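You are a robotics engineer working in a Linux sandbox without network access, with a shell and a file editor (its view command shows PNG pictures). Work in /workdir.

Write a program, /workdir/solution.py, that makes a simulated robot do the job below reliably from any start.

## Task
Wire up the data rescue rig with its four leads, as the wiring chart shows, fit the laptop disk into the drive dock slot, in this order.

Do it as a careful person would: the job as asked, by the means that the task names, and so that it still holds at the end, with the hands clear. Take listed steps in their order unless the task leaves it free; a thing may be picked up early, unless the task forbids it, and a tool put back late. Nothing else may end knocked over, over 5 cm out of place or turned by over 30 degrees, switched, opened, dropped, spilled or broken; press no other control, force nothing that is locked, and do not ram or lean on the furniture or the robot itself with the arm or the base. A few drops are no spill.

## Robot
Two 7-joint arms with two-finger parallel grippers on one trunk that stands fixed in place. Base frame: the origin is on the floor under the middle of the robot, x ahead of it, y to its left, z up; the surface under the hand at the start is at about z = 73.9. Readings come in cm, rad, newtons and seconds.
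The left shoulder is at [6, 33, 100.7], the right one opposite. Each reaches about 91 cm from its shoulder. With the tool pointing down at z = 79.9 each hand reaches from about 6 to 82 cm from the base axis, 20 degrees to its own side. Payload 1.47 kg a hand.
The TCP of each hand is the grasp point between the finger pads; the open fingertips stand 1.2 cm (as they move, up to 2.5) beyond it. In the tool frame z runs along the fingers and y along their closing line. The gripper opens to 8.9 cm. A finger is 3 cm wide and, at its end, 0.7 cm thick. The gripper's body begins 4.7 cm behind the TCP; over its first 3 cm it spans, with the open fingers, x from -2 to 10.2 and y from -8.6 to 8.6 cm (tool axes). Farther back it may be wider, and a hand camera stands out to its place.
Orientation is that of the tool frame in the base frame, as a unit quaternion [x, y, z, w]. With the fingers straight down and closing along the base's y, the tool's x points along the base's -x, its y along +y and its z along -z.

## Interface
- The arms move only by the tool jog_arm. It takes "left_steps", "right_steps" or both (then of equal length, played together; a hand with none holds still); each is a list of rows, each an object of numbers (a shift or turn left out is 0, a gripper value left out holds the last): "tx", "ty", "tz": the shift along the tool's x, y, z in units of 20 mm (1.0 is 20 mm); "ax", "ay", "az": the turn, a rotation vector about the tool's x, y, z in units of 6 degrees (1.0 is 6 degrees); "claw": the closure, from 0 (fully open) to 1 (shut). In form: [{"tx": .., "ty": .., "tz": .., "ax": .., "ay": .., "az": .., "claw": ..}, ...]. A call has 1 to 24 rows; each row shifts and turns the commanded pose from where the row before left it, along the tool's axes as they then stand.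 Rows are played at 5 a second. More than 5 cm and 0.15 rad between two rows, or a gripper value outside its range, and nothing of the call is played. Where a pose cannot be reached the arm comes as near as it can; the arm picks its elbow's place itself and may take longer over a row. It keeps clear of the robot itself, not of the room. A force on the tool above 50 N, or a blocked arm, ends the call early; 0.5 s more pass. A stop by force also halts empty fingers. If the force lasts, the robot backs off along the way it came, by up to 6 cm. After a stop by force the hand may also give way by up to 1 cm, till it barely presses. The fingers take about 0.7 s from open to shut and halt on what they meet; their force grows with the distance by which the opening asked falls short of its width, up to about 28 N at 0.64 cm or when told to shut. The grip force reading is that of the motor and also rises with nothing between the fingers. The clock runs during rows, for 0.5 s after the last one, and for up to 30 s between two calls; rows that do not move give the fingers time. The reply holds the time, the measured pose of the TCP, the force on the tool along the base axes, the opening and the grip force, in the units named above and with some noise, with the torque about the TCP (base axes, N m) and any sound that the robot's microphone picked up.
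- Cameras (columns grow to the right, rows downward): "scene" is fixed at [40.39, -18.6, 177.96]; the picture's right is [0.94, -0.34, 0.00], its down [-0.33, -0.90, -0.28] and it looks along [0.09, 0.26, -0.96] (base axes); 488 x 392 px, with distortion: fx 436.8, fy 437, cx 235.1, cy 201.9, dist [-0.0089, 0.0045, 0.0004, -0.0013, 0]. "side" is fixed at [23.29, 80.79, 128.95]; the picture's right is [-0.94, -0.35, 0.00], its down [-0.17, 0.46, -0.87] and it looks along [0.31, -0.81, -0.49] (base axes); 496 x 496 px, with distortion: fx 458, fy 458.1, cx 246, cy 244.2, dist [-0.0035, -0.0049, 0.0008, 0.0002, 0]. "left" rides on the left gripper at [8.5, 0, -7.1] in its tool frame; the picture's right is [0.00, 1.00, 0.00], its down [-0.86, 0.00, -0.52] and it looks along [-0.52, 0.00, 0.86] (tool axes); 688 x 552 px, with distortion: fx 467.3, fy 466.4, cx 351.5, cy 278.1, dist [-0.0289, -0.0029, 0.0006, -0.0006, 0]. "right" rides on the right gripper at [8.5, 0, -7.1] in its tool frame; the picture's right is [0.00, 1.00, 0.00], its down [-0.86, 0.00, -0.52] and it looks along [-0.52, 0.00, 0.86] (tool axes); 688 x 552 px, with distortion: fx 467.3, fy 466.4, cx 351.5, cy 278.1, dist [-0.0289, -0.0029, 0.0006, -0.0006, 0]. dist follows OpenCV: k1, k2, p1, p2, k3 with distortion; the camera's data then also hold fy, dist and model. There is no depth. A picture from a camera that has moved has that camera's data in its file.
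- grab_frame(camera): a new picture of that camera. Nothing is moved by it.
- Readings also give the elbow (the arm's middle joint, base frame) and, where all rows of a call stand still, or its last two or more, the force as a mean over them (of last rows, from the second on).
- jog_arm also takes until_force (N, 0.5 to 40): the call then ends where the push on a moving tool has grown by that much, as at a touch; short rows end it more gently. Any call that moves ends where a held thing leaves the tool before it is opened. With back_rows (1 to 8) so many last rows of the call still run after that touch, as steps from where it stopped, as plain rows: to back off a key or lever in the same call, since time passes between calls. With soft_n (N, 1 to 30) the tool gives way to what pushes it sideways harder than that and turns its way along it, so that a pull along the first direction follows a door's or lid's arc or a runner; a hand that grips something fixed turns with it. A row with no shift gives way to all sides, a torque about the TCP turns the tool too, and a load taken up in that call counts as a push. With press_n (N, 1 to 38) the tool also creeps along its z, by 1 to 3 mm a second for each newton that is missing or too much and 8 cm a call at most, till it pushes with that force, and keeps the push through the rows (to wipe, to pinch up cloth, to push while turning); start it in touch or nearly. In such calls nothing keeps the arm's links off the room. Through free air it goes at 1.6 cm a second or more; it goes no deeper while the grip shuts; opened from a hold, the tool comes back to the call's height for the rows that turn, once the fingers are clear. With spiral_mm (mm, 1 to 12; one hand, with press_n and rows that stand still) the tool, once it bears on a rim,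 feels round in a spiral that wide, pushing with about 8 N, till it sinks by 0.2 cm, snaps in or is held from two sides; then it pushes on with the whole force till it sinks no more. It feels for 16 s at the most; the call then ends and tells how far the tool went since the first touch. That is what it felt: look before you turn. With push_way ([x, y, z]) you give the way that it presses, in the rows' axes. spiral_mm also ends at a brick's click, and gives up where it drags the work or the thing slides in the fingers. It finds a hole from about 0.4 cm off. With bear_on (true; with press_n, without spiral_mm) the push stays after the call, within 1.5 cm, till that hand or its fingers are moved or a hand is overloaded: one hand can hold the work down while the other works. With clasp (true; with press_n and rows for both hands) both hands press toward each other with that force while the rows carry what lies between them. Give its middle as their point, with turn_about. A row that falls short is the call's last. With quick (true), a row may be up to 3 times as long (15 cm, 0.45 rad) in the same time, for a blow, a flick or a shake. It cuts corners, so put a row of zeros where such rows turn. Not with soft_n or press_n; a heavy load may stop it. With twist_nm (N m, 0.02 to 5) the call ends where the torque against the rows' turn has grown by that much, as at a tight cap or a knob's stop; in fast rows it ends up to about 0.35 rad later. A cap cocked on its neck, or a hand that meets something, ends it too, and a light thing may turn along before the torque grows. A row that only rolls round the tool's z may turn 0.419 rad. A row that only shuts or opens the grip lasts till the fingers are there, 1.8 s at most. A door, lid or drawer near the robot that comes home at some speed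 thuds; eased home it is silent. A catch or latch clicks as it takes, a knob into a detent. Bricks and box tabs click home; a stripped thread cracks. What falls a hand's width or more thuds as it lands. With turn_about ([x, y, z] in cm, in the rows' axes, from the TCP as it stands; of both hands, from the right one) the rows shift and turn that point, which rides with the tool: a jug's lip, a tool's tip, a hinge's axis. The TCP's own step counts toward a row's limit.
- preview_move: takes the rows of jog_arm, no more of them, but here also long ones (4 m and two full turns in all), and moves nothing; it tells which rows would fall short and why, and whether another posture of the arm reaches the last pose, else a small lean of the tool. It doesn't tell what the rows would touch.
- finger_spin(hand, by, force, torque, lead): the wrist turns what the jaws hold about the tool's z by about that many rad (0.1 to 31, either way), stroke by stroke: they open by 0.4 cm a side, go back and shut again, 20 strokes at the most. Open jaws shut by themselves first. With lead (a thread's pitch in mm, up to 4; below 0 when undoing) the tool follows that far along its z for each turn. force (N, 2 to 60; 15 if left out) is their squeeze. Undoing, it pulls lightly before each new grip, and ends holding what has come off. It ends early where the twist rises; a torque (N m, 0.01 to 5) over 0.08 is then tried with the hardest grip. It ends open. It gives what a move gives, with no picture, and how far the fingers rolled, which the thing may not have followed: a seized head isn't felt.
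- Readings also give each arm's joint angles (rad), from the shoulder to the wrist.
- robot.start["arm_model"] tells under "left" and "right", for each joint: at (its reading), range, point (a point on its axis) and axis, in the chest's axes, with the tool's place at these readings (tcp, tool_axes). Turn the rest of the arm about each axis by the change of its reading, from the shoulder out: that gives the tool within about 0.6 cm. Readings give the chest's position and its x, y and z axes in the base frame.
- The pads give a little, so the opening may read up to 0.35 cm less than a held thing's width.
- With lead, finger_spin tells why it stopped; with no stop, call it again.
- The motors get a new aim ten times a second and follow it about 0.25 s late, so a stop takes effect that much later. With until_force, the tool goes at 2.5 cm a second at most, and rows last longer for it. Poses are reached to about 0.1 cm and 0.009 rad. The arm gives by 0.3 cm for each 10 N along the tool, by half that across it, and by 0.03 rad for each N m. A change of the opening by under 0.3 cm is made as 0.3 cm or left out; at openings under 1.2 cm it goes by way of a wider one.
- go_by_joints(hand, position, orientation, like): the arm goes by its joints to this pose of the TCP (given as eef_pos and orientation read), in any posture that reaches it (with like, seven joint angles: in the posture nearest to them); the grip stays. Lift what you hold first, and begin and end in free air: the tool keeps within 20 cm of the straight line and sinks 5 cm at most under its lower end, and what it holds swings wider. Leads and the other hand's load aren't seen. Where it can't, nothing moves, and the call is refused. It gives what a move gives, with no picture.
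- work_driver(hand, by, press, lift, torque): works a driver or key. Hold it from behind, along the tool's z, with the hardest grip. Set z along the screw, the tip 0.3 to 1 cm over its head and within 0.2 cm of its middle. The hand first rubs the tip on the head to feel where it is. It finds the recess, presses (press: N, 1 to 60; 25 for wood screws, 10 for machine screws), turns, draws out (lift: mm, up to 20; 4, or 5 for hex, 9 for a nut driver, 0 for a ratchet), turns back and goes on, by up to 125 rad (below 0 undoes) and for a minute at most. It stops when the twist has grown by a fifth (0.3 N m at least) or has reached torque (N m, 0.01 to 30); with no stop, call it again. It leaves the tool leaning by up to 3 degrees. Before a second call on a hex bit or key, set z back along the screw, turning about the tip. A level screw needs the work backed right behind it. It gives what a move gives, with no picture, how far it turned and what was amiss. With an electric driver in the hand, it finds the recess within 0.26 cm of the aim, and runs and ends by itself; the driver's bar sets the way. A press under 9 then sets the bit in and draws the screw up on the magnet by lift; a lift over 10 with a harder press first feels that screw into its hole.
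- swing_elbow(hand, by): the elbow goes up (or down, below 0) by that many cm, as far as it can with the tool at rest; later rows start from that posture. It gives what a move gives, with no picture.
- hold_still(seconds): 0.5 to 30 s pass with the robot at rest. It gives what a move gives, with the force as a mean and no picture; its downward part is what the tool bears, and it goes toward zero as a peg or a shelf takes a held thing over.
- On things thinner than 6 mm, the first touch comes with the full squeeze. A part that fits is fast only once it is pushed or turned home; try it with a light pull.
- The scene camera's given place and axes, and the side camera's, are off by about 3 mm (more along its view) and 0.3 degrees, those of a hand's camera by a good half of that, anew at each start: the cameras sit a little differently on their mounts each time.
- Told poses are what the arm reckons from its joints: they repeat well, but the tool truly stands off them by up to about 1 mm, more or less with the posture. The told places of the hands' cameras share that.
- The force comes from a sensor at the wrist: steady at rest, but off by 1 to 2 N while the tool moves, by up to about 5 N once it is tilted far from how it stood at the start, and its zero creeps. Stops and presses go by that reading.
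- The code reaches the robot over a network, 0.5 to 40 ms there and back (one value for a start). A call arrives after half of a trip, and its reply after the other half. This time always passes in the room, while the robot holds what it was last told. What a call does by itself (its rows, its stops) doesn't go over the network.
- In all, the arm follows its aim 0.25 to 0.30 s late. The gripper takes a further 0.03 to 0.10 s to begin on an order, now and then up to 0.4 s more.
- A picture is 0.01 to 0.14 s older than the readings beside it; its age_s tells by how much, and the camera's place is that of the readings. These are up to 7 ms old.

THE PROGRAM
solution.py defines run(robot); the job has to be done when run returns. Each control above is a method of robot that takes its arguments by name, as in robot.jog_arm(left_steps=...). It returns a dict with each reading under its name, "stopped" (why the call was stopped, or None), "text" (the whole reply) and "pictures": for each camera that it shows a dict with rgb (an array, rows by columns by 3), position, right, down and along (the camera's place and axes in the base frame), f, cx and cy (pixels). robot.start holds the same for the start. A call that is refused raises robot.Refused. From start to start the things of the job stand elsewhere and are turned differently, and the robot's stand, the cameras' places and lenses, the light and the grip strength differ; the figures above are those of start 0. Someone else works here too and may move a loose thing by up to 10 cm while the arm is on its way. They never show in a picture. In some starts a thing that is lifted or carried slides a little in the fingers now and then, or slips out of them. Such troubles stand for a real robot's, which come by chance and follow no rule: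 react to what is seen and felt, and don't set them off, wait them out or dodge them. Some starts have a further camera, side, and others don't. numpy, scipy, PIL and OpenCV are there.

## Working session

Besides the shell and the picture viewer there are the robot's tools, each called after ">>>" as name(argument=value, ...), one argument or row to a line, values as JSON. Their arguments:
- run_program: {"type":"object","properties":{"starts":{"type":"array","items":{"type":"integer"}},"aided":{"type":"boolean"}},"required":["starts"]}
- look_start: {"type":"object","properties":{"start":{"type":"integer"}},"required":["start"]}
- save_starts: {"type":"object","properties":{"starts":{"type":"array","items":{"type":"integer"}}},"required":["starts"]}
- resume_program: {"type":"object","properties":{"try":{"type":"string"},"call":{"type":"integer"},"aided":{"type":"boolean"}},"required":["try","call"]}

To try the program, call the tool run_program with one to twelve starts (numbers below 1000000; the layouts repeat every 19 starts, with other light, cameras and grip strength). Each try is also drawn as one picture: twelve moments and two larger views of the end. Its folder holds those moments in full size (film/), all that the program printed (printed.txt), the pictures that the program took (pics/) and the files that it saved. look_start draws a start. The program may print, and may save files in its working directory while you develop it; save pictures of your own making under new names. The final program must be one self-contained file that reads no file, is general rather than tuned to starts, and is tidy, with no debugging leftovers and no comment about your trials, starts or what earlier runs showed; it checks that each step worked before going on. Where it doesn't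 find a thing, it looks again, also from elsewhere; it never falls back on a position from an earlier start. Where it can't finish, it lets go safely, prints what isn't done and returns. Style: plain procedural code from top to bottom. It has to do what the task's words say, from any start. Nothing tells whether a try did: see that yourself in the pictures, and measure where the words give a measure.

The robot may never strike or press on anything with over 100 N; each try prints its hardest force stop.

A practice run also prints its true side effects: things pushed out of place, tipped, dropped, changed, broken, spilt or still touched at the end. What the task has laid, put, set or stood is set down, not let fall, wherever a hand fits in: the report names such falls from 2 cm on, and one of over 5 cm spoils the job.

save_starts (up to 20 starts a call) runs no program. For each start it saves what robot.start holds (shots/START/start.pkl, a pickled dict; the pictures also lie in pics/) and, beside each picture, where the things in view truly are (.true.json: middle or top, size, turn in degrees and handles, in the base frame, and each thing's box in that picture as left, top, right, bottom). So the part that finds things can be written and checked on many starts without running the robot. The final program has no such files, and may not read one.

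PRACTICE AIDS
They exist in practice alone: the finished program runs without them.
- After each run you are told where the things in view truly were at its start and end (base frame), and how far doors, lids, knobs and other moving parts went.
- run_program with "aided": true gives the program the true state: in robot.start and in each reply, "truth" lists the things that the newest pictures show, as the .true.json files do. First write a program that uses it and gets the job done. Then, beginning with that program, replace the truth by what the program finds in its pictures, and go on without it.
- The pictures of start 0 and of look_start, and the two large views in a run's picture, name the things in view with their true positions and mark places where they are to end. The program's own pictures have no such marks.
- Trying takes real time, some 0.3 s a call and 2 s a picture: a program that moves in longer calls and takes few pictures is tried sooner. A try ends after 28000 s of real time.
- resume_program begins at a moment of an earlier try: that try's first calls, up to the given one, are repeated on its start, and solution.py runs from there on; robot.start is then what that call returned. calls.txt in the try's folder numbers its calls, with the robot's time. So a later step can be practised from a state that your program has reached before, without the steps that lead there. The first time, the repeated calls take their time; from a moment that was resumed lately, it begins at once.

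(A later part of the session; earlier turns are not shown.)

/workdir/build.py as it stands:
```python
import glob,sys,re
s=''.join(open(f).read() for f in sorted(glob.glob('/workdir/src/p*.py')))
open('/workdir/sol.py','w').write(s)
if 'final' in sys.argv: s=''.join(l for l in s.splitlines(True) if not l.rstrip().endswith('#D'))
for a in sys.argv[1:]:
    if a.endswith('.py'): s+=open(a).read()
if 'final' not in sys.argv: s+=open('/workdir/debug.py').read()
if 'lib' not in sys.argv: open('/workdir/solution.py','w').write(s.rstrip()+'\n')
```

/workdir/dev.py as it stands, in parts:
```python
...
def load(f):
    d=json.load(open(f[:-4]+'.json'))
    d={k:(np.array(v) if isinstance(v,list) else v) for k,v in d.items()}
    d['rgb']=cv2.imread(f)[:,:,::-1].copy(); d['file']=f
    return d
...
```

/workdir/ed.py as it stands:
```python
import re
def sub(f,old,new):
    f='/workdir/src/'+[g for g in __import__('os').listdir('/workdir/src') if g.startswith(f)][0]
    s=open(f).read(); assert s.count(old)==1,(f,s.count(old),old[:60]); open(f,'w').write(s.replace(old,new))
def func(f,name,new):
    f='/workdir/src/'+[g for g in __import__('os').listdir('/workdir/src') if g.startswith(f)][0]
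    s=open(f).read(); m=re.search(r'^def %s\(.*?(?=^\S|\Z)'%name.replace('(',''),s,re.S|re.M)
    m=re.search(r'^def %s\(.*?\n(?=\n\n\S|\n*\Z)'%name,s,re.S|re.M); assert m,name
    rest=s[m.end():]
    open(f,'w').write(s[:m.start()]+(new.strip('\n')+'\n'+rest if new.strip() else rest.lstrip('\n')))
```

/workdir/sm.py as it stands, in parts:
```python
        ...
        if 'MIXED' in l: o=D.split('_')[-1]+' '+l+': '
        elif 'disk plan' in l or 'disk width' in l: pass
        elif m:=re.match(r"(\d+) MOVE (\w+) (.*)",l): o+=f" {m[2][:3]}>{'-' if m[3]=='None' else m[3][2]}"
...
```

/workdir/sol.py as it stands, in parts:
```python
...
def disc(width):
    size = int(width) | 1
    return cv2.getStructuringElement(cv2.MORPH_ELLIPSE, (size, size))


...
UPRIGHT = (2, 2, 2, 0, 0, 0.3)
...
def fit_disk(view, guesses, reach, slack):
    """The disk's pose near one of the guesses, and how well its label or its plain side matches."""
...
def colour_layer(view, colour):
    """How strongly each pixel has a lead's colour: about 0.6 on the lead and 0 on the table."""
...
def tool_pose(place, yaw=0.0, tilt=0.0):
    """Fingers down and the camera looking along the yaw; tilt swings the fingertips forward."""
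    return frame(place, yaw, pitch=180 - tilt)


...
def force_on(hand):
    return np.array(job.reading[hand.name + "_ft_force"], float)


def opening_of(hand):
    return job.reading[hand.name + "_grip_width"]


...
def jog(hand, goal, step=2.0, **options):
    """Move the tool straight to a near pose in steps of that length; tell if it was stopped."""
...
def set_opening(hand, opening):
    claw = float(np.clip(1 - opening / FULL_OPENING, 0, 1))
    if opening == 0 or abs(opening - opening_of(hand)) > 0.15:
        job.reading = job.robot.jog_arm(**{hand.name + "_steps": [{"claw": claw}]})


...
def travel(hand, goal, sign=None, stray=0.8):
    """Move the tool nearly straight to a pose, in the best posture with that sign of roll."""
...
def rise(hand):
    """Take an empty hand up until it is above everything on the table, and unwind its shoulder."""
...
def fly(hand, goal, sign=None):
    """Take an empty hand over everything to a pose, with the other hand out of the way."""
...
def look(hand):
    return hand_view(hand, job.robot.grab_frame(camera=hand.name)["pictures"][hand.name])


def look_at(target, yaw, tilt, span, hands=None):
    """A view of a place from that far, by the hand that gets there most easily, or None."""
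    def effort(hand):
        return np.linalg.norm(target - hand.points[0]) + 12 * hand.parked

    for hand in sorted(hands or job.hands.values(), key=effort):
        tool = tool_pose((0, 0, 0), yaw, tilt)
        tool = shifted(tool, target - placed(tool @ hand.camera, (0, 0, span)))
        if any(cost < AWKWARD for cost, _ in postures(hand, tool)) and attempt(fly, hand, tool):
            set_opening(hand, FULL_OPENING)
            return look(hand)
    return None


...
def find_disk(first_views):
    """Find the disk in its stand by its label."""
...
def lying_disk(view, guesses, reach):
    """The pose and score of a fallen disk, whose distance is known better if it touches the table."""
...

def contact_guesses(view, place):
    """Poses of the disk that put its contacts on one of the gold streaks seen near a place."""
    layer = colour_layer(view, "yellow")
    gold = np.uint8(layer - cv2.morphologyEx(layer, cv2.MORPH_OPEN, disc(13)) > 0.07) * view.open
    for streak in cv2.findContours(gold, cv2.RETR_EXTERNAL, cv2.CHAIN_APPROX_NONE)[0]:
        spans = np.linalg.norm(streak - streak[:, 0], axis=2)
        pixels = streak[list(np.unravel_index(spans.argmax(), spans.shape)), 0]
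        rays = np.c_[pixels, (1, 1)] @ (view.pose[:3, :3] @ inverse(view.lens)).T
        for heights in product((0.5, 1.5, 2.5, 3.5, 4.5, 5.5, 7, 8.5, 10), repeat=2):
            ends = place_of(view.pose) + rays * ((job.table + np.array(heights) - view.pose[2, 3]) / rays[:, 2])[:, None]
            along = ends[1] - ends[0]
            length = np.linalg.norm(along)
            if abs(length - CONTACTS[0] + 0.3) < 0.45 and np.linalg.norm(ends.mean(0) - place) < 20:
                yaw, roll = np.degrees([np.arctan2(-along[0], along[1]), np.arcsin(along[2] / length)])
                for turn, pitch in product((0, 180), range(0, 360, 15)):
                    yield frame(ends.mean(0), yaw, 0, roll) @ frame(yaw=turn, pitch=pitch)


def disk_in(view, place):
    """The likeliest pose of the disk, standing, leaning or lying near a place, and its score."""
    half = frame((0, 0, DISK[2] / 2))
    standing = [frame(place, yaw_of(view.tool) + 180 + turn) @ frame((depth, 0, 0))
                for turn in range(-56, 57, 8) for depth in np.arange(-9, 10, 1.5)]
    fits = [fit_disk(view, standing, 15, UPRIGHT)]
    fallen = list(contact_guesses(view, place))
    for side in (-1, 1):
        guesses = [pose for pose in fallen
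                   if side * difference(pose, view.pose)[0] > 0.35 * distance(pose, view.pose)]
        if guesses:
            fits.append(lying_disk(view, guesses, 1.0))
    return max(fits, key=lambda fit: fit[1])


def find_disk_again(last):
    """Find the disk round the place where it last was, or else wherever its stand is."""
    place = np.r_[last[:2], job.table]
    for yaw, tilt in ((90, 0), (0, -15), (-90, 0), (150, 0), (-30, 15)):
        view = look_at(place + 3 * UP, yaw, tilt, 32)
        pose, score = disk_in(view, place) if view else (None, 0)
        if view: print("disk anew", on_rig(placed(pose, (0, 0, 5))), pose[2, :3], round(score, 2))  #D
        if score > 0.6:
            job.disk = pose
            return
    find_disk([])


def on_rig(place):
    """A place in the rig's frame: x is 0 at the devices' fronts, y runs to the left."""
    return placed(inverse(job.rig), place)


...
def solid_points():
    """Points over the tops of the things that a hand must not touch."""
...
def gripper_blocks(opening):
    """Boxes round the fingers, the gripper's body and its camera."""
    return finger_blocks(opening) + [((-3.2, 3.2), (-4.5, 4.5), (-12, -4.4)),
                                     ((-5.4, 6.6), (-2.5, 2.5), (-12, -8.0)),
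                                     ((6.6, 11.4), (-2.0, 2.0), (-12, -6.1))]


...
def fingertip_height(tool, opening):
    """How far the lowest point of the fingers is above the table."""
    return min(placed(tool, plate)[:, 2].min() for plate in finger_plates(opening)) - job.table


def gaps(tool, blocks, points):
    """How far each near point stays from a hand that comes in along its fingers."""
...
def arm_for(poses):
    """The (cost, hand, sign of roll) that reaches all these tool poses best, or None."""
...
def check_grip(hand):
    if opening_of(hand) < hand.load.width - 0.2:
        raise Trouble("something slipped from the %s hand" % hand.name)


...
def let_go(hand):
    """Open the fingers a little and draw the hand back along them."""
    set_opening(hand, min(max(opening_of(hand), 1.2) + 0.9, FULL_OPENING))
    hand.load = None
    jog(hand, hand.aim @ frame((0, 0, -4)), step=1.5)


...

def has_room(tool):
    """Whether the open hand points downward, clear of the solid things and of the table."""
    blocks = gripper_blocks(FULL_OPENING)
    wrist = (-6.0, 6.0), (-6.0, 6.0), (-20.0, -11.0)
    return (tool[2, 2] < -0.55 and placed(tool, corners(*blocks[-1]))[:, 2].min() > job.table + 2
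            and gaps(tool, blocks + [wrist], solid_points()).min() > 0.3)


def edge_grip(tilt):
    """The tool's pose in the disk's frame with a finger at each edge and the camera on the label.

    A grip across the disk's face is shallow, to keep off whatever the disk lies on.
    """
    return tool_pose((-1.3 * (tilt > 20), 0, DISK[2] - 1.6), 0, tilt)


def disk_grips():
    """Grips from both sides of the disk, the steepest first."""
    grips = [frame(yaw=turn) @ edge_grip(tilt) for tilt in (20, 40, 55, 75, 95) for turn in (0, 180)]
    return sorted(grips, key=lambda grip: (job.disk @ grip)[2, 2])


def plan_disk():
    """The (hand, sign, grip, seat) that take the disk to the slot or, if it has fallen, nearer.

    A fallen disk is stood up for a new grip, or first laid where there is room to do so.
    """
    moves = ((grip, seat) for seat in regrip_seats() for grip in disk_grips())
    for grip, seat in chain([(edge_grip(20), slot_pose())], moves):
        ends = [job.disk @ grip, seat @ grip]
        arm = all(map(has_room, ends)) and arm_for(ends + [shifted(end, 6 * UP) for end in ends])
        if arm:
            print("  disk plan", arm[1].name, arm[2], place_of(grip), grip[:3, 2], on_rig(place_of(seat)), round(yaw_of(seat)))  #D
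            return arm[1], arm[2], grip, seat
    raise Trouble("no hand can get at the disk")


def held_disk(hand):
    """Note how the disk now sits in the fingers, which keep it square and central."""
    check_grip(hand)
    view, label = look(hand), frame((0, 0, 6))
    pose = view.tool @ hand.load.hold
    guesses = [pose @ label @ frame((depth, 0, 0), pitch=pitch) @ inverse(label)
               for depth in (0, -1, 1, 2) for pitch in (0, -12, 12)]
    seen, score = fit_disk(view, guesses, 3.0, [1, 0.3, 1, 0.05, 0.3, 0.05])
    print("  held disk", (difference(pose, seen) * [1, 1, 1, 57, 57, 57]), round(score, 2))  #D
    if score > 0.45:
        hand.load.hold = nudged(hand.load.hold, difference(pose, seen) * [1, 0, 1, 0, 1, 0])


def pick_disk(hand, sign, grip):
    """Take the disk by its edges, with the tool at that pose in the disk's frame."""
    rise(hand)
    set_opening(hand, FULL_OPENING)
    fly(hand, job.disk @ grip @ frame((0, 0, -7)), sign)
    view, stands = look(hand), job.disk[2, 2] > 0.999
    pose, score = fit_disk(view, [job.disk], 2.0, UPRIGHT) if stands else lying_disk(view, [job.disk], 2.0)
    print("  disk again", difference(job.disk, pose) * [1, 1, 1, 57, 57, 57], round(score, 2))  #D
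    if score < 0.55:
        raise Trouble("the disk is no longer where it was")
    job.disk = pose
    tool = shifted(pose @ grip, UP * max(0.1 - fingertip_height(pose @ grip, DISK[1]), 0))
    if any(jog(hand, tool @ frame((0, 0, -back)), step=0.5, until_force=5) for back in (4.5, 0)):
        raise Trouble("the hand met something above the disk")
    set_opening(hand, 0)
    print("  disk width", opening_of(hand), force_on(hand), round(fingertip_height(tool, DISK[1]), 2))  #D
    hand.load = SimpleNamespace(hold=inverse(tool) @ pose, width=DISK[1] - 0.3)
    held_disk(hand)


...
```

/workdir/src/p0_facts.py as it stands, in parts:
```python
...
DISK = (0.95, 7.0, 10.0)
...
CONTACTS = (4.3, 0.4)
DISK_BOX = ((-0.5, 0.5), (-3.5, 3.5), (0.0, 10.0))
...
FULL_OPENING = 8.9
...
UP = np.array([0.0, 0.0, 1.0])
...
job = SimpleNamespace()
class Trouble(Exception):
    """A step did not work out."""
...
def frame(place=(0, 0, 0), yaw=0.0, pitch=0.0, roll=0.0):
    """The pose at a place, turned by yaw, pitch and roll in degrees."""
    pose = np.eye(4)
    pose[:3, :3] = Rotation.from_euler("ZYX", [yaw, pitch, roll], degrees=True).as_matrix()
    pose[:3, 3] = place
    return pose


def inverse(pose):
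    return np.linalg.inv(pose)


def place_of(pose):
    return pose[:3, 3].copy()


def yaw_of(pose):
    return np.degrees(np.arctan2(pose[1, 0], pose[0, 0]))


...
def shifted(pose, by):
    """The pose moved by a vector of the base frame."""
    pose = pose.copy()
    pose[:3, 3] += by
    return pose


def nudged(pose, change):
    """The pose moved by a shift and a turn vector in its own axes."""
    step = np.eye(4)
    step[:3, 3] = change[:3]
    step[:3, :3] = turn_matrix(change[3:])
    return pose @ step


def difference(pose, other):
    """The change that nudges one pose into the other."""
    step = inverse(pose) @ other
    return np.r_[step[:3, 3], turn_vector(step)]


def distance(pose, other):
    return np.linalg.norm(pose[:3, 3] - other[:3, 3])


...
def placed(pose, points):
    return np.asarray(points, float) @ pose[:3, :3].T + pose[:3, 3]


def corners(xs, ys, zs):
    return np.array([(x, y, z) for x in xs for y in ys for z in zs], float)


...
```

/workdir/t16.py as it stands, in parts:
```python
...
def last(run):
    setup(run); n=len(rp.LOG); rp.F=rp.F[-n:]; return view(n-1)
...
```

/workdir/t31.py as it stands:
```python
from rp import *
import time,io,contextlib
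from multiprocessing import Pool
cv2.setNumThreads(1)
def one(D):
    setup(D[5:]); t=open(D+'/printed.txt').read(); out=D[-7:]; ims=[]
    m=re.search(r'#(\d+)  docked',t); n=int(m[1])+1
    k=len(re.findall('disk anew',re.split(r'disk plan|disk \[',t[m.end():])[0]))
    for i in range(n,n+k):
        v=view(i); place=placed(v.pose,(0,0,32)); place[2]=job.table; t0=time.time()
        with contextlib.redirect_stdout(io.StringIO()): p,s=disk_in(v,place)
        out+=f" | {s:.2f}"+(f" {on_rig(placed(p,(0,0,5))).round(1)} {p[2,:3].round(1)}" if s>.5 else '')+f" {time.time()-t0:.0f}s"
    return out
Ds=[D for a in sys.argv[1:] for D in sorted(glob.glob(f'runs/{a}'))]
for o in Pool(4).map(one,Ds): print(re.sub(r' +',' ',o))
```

```bash
cd /workdir && python - <<'E'
from ed import *
func('p4','contact_guesses','''def gold_streaks(view):
    """For each thin golden streak in a view, the rays through its ends, per cm of height."""
    layer = colour_layer(view, "yellow")
    gold = np.uint8(cv2.morphologyEx(layer, cv2.MORPH_TOPHAT, disc(13)) > 0.07) * view.open
    for streak in cv2.findContours(gold, cv2.RETR_EXTERNAL, cv2.CHAIN_APPROX_NONE)[0]:
        hull = cv2.convexHull(streak)[:, 0]
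        spans = np.linalg.norm(hull - hull[:, None], axis=2)
        ends = hull[list(np.unravel_index(spans.argmax(), spans.shape))]
        rays = np.c_[ends, (1, 1)] @ (view.pose[:3, :3] @ inverse(view.lens)).T
        yield rays / rays[:, 2:]


def contact_guesses(view, place):
    """Poses of the disk near a place that put its gold contacts on a streak in a view."""
    eye, levels = place_of(view.pose), job.table + np.r_[0.5:6, 7, 8.5, 10]
    for rays, one, other in product(gold_streaks(view), levels, levels):
        ends = eye + rays * [[one - eye[2]], [other - eye[2]]]
        middle, (x, y, z) = ends.mean(0), ends[1] - ends[0]
        if 0.82 < np.linalg.norm((x, y, z)) / CONTACTS[0] < 1.04 and np.linalg.norm(middle - place) < 20:
            yaw, roll = np.degrees([np.arctan2(-x, y), np.arctan2(z, np.hypot(x, y))])
            for turn, pitch in product((0, 180), range(0, 360, 15)):
                yield frame(middle, yaw, 0, roll) @ frame(yaw=turn, pitch=pitch)
''')
func('p4','disk_in','''def disk_in(view, place):
    """The likeliest pose of the disk, standing, leaning or lying near a place, and its score."""
    standing = [frame(place, yaw_of(view.tool) + 180 + turn) @ frame((depth, 0, 0))
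                for turn in range(-56, 57, 8) for depth in np.arange(-9, 10, 1.5)]
    label_up = [frame(place + UP * height, turn, pitch) @ frame((0, 0, -DISK[2] / 2))
                for turn in range(0, 360, 8) for height, pitch in ((0.5, 90), (2, 70), (2, 110), (4, 45))]
    fits = [fit_disk(view, standing, 15, UPRIGHT), lying_disk(view, label_up, 15)]
    fallen = [pose for pose in contact_guesses(view, place)
              if placed(pose, corners(*DISK_BOX))[:, 2].min() > job.table - 2]
    for side in (-1, 1):
        facing = [pose for pose in fallen
                  if side * difference(pose, view.pose)[0] > 0.35 * distance(pose, view.pose)]
        if facing:
            fits.append(lying_disk(view, facing, 1.0))
    return max(fits, key=lambda fit: fit[1])
''')
func('p4','find_disk_again','''def find_disk_again(last):
    """Find the disk round the place where it last was, or else wherever its stand is."""
    place, best = np.r_[last[:2], job.table], 0.5
    for yaw, tilt in ((90, 0), (0, -15), (-90, 0), (150, 0), (-30, 15), (45, -25)):
        view = look_at(place + 3 * UP, yaw, tilt, 32)
        pose, score = disk_in(view, place) if view else (None, 0)
        if view: print("disk anew", on_rig(placed(pose, (0, 0, 5))), pose[2, :3], round(score, 2))  #D
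        if score > best:
            job.disk, best = pose, score
        if best > 0.7:
            break
    if best <= 0.5:
        find_disk([])
''')
func('p7','has_room','''def grip_opening(grip):
    """How far the fingers open for a grip, which is the tool's pose in the disk's frame."""
    return abs(grip[:3, 1] @ DISK) + 1.9


def has_room(pose, grip):
    """Whether a hand at a disk points downward, clear of the solid things and of the table."""
    tool, blocks = pose @ grip, gripper_blocks(grip_opening(grip))
    wrist = (-6.0, 6.0), (-6.0, 6.0), (-20.0, -11.0)
    return (tool[2, 2] < -0.55 and placed(tool, corners(*blocks[-1]))[:, 2].min() > job.table + 2
            and fingertip_height(tool, grip_opening(grip)) > -1.2
            and gaps(tool, blocks + [wrist], solid_points()).min() > 0.3)
''')
func('p7','edge_grip','''def edge_grip(tilt, up=DISK[2] - 1.6):
    """A grip with a finger at each long edge of the disk and the camera on its label.

    A grip across the disk's face is shallow, to keep off whatever the disk lies on.
    """
    return tool_pose((-1.3 * (tilt > 20), 0, up), 0, tilt)
''')
func('p7','disk_grips','''def disk_grips():
    """Grips by the edges, or by the faces at a corner, from all sides; the steepest first."""
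    grips = [edge_grip(tilt) for tilt in (20, 40, 55, 75, 95)]
    grips += [edge_grip(tilt, up) for tilt in (70, 90, 115) for up in (5.5, 3.0)]
    grips.append(tool_pose((0, 1.3 - DISK[1] / 2, DISK[2] - 1.3), 90, 45))
    grips = sorted((frame(yaw=turn) @ grip for grip in grips for turn in (0, 180)),
                   key=lambda grip: (job.disk @ grip)[2, 2])
    return grips + [grip @ frame(yaw=180) for grip in grips]
''')
sub('p7','''        arm = all(map(has_room, ends)) and arm_for(ends + [shifted(end, 6 * UP) for end in ends])
''','''        arm = (has_room(job.disk, grip) and has_room(seat, grip)
               and arm_for(ends + [shifted(end, 6 * UP) for end in ends]))
''')
func('p7','pick_disk','''def check_disk(view):
    """Note where a close view shows the disk; one along its face tells nothing."""
    if abs(difference(job.disk, view.pose)[0]) < 2:
        return
    if job.disk[2, 2] > 0.999:
        pose, score = fit_disk(view, [job.disk], 2.0, UPRIGHT)
    else:
        pose, score = lying_disk(view, [job.disk], 2.0)
    print("  disk again", difference(job.disk, pose) * [1, 1, 1, 57, 57, 57], round(score, 2))  #D
    if score < 0.5:
        raise Trouble("the disk is no longer where it was")
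    job.disk = pose


def pick_disk(hand, sign, grip):
    """Take hold of the disk with a grip."""
    rise(hand)
    set_opening(hand, grip_opening(grip))
    fly(hand, job.disk @ grip @ frame((0, 0, -7)), sign)
    check_disk(look(hand))
    tool, width = job.disk @ grip, abs(grip[:3, 1] @ DISK)
    tool = shifted(tool, UP * max(0.1 - fingertip_height(tool, width), 0))
    if any(jog(hand, tool @ frame((0, 0, -back)), step=0.5, until_force=5) for back in (4.5, 0)):
        raise Trouble("the hand met something above the disk")
    set_opening(hand, 0)
    print("  disk width", opening_of(hand), force_on(hand), round(fingertip_height(tool, DISK[1]), 2))  #D
    hand.load = SimpleNamespace(hold=inverse(tool) @ job.disk, width=width - 0.3)
    held_disk(hand)
''')
sub('p7','''            set_opening(hand, FULL_OPENING)
            let_go(hand)''','''            set_opening(hand, opening_of(hand) + 1)
            let_go(hand)''')
sub('p7','''    if score > 0.45:
''','''    if score > 0.45 and abs(difference(pose, view.pose)[0]) > 2:
''')
s=open('t31.py').read()
s=s.replace('''    return out
''','''        if s>best[0]: best=s,p
    if best[0]>.5:
        job.disk=best[1]; job.balks=Counter(); sol.look_at=lambda *a: v; sol.lead_points=lambda *a: placed(job.rig,[(-17,-8,0),(-17,-33,0)]); t0=time.time()
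        try:
            with contextlib.redirect_stdout(io.StringIO()): h,sg,g,seat=plan_disk()
            out+=f" => {h.name} {place_of(g).round(1)} {g[:3,2].round(1)} up {seat[2,2]:.0f} {time.time()-t0:.0f}s"
        except Trouble as t: out+=' => '+str(t)
    return out
''').replace('ims=[]','best=0,None').replace(',n+k)',',n+k)[:1 if D[-3:] in ("t97","t98") else 9]')
open('t31.py','w').write(s)
E
python build.py lib; OMP_NUM_THREADS=1 python t31.py '031*' '035*140'
```

```text
tart100 | 0.72 [-27.4 10.9 0.6] [ 1. -0. -0.] 8s => left [ 1.3 -0. 8.4] [-0.8 0. -0.6] up 1 0s
tart101 | 0.94 [-20.2 30.8 0.8] [-1. -0. -0.1] 8s => left [-1.3 0. 8.4] [1. 0. 0.1] up 0 1s
tart102 | 0.51 [-13.9 16.9 4.1] [ 0.8 -0.5 -0.4] 9s | 0.28 11s | 0.26 25s | 0.53 [-13.1 17.4 2.9] [ 0.9 -0. -0.5] 6s | 0.19 12s => left [ 1.3 -0. 5.5] [-0.9 0. 0.4] up 0 0s
tart105 | 0.74 [-16.4 10.4 1.3] [ 1. -0.1 -0.1] 9s => left [ 1.3 -0. 8.4] [-0.8 0. -0.6] up 1 0s
tart107 | 0.59 [-3.5 18.6 0.8] [ 1. 0. -0.] 8s | 0.53 [-4.2 18.7 3.3] [1. 0.2 0.1] 9s => left [ 1.3 -0. 3. ] [-0.9 0. 0.4] up 0 1s
tart108 | 0.93 [-12.3 17.2 7.7] [0. 0. 1.] 9s => left [-0. 0. 8.4] [ 0.3 0. -0.9] up 1 0s
tart109 | 0.93 [-18.2 29. 0.8] [-1. -0. -0.] 8s => left [-1.3 0. 5.5] [1. 0. 0.] up 0 1s
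tart110 | 0.79 [-14.5 12.6 1.1] [ 1. -0.1 -0.1] 8s => left [ 1.3 -0. 8.4] [-0.8 0. -0.6] up 1 0s
tart113 | 0.94 [-23. 30.3 0.5] [-1. -0. -0.] 3s => left [-1.3 0. 8.4] [ 0.6 0. -0.8] up 1 0s
start97 | 0.77 [-12.5 10.2 1. ] [ 1. 0. -0.1] 8s => left [ 1.3 -0. 8.4] [-0.8 0. -0.6] up 1 0s
start98 | 0.93 [-9.3 33.3 2. ] [-1. -0.1 -0.2] 8s => left [-1.3 0. 5.5] [0.9 0. 0.4] up 0 1s
start99 | 0.75 [-21.9 16.8 0.7] [ 1. -0. -0.] 9s => left [ 1.3 -0. 8.4] [-0.8 0. -0.6] up 1 0s
tart140 | 0.87 [-19. 17.1 3.5] [ 0. -1. -0.] 6s | 0.23 2s | 0.38 3s | 0.23 3s | 0.41 4s => right [ 0. -2.2 8.7] [ 0. 0.7 -0.7] up 1 0s
```

```bash
cd /workdir && cat > x_drops.py <<'E'


_seat, _dock = seat_disk, dock_disk
def seat_disk(hand, slot):
    if not job.drop: return _seat(hand, slot)
    f, job.drop, load = job.drop, 0, hand.load
    ends = [shifted(p, UP * (job.table + 9.7 - p[2, 3])) for p in (job.stand, slot)]
    jog(hand, shifted(hand.aim, UP * ((ends[0] @ inverse(load.hold))[2, 3] - hand.aim[2, 3])), step=0.5)
    at = nudged(ends[0], f * difference(*ends))
    print("DROP %.2f" % f, on_rig(place_of(at))[:2])
    travel(hand, at @ inverse(load.hold), stray=0.5)
    set_opening(hand, 7.8); job.robot.hold_still(seconds=1); jog(hand, shifted(hand.aim, UP * 3), step=1.0); set_opening(hand, 0)
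    check_grip(hand)
def dock_disk():
    r = np.random.default_rng(int(abs(job.disk[0, 3]) * 1e5))
    for k in range(3):
        job.drop, job.docked = r.uniform(0.04, 0.75), False
        _dock()
        print("DOCKED")
E
cat > sd.py <<'E'
import sys,glob,re
for D in sorted(glob.glob(f'/workdir/runs/{sys.argv[1]}*')):
    t=open(D+'/printed.txt').read(); o=D[-3:]+':'; n='?'
    for l in t[max(t.find('disk plan'),0):].splitlines():
        if m:=re.findall(r'#(\d+)',l): n=m[-1]
        l=re.sub(r'#\d+','',l).strip()
        if l.startswith('DROP'): o+='\n   '+l[5:9]+f' #{n}'
        elif m:=re.match(r'disk anew .* (\S+)$',l): o+=' '+m[1][1:]
        elif m:=re.search(r'disk plan (\w)\w+ \S+ \[(.*?)\] \[(.*?)\] \[(.*?)\]',l):
            g,z,s=(list(map(float,m[i].split())) for i in (2,3,4)); o+=f" {m[1]}{'F' if abs(g[1])>1 else ''}>{'slot' if s[2]>4 else 'lie' if s[2]>.3 else 'stand'}"
        elif re.search('DOCKED',l): o+=' OK'
        elif re.search('Note|STOP|Error|by jog',l) and not o.split()[-1].startswith('#'): o+=f' <#{n} '+l.replace('Note: ','')[-34:]+'>'
    print(o)
E
sed -i "s/        elif 'disk plan' in l or 'disk width' in l: pass/        elif 'DROP' in l: break\n        elif 'disk plan' in l or 'disk width' in l: pass/" sm.py
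python build.py x_mix.py x_drops.py && python -c "import solution"
```

```text
(no output)
```

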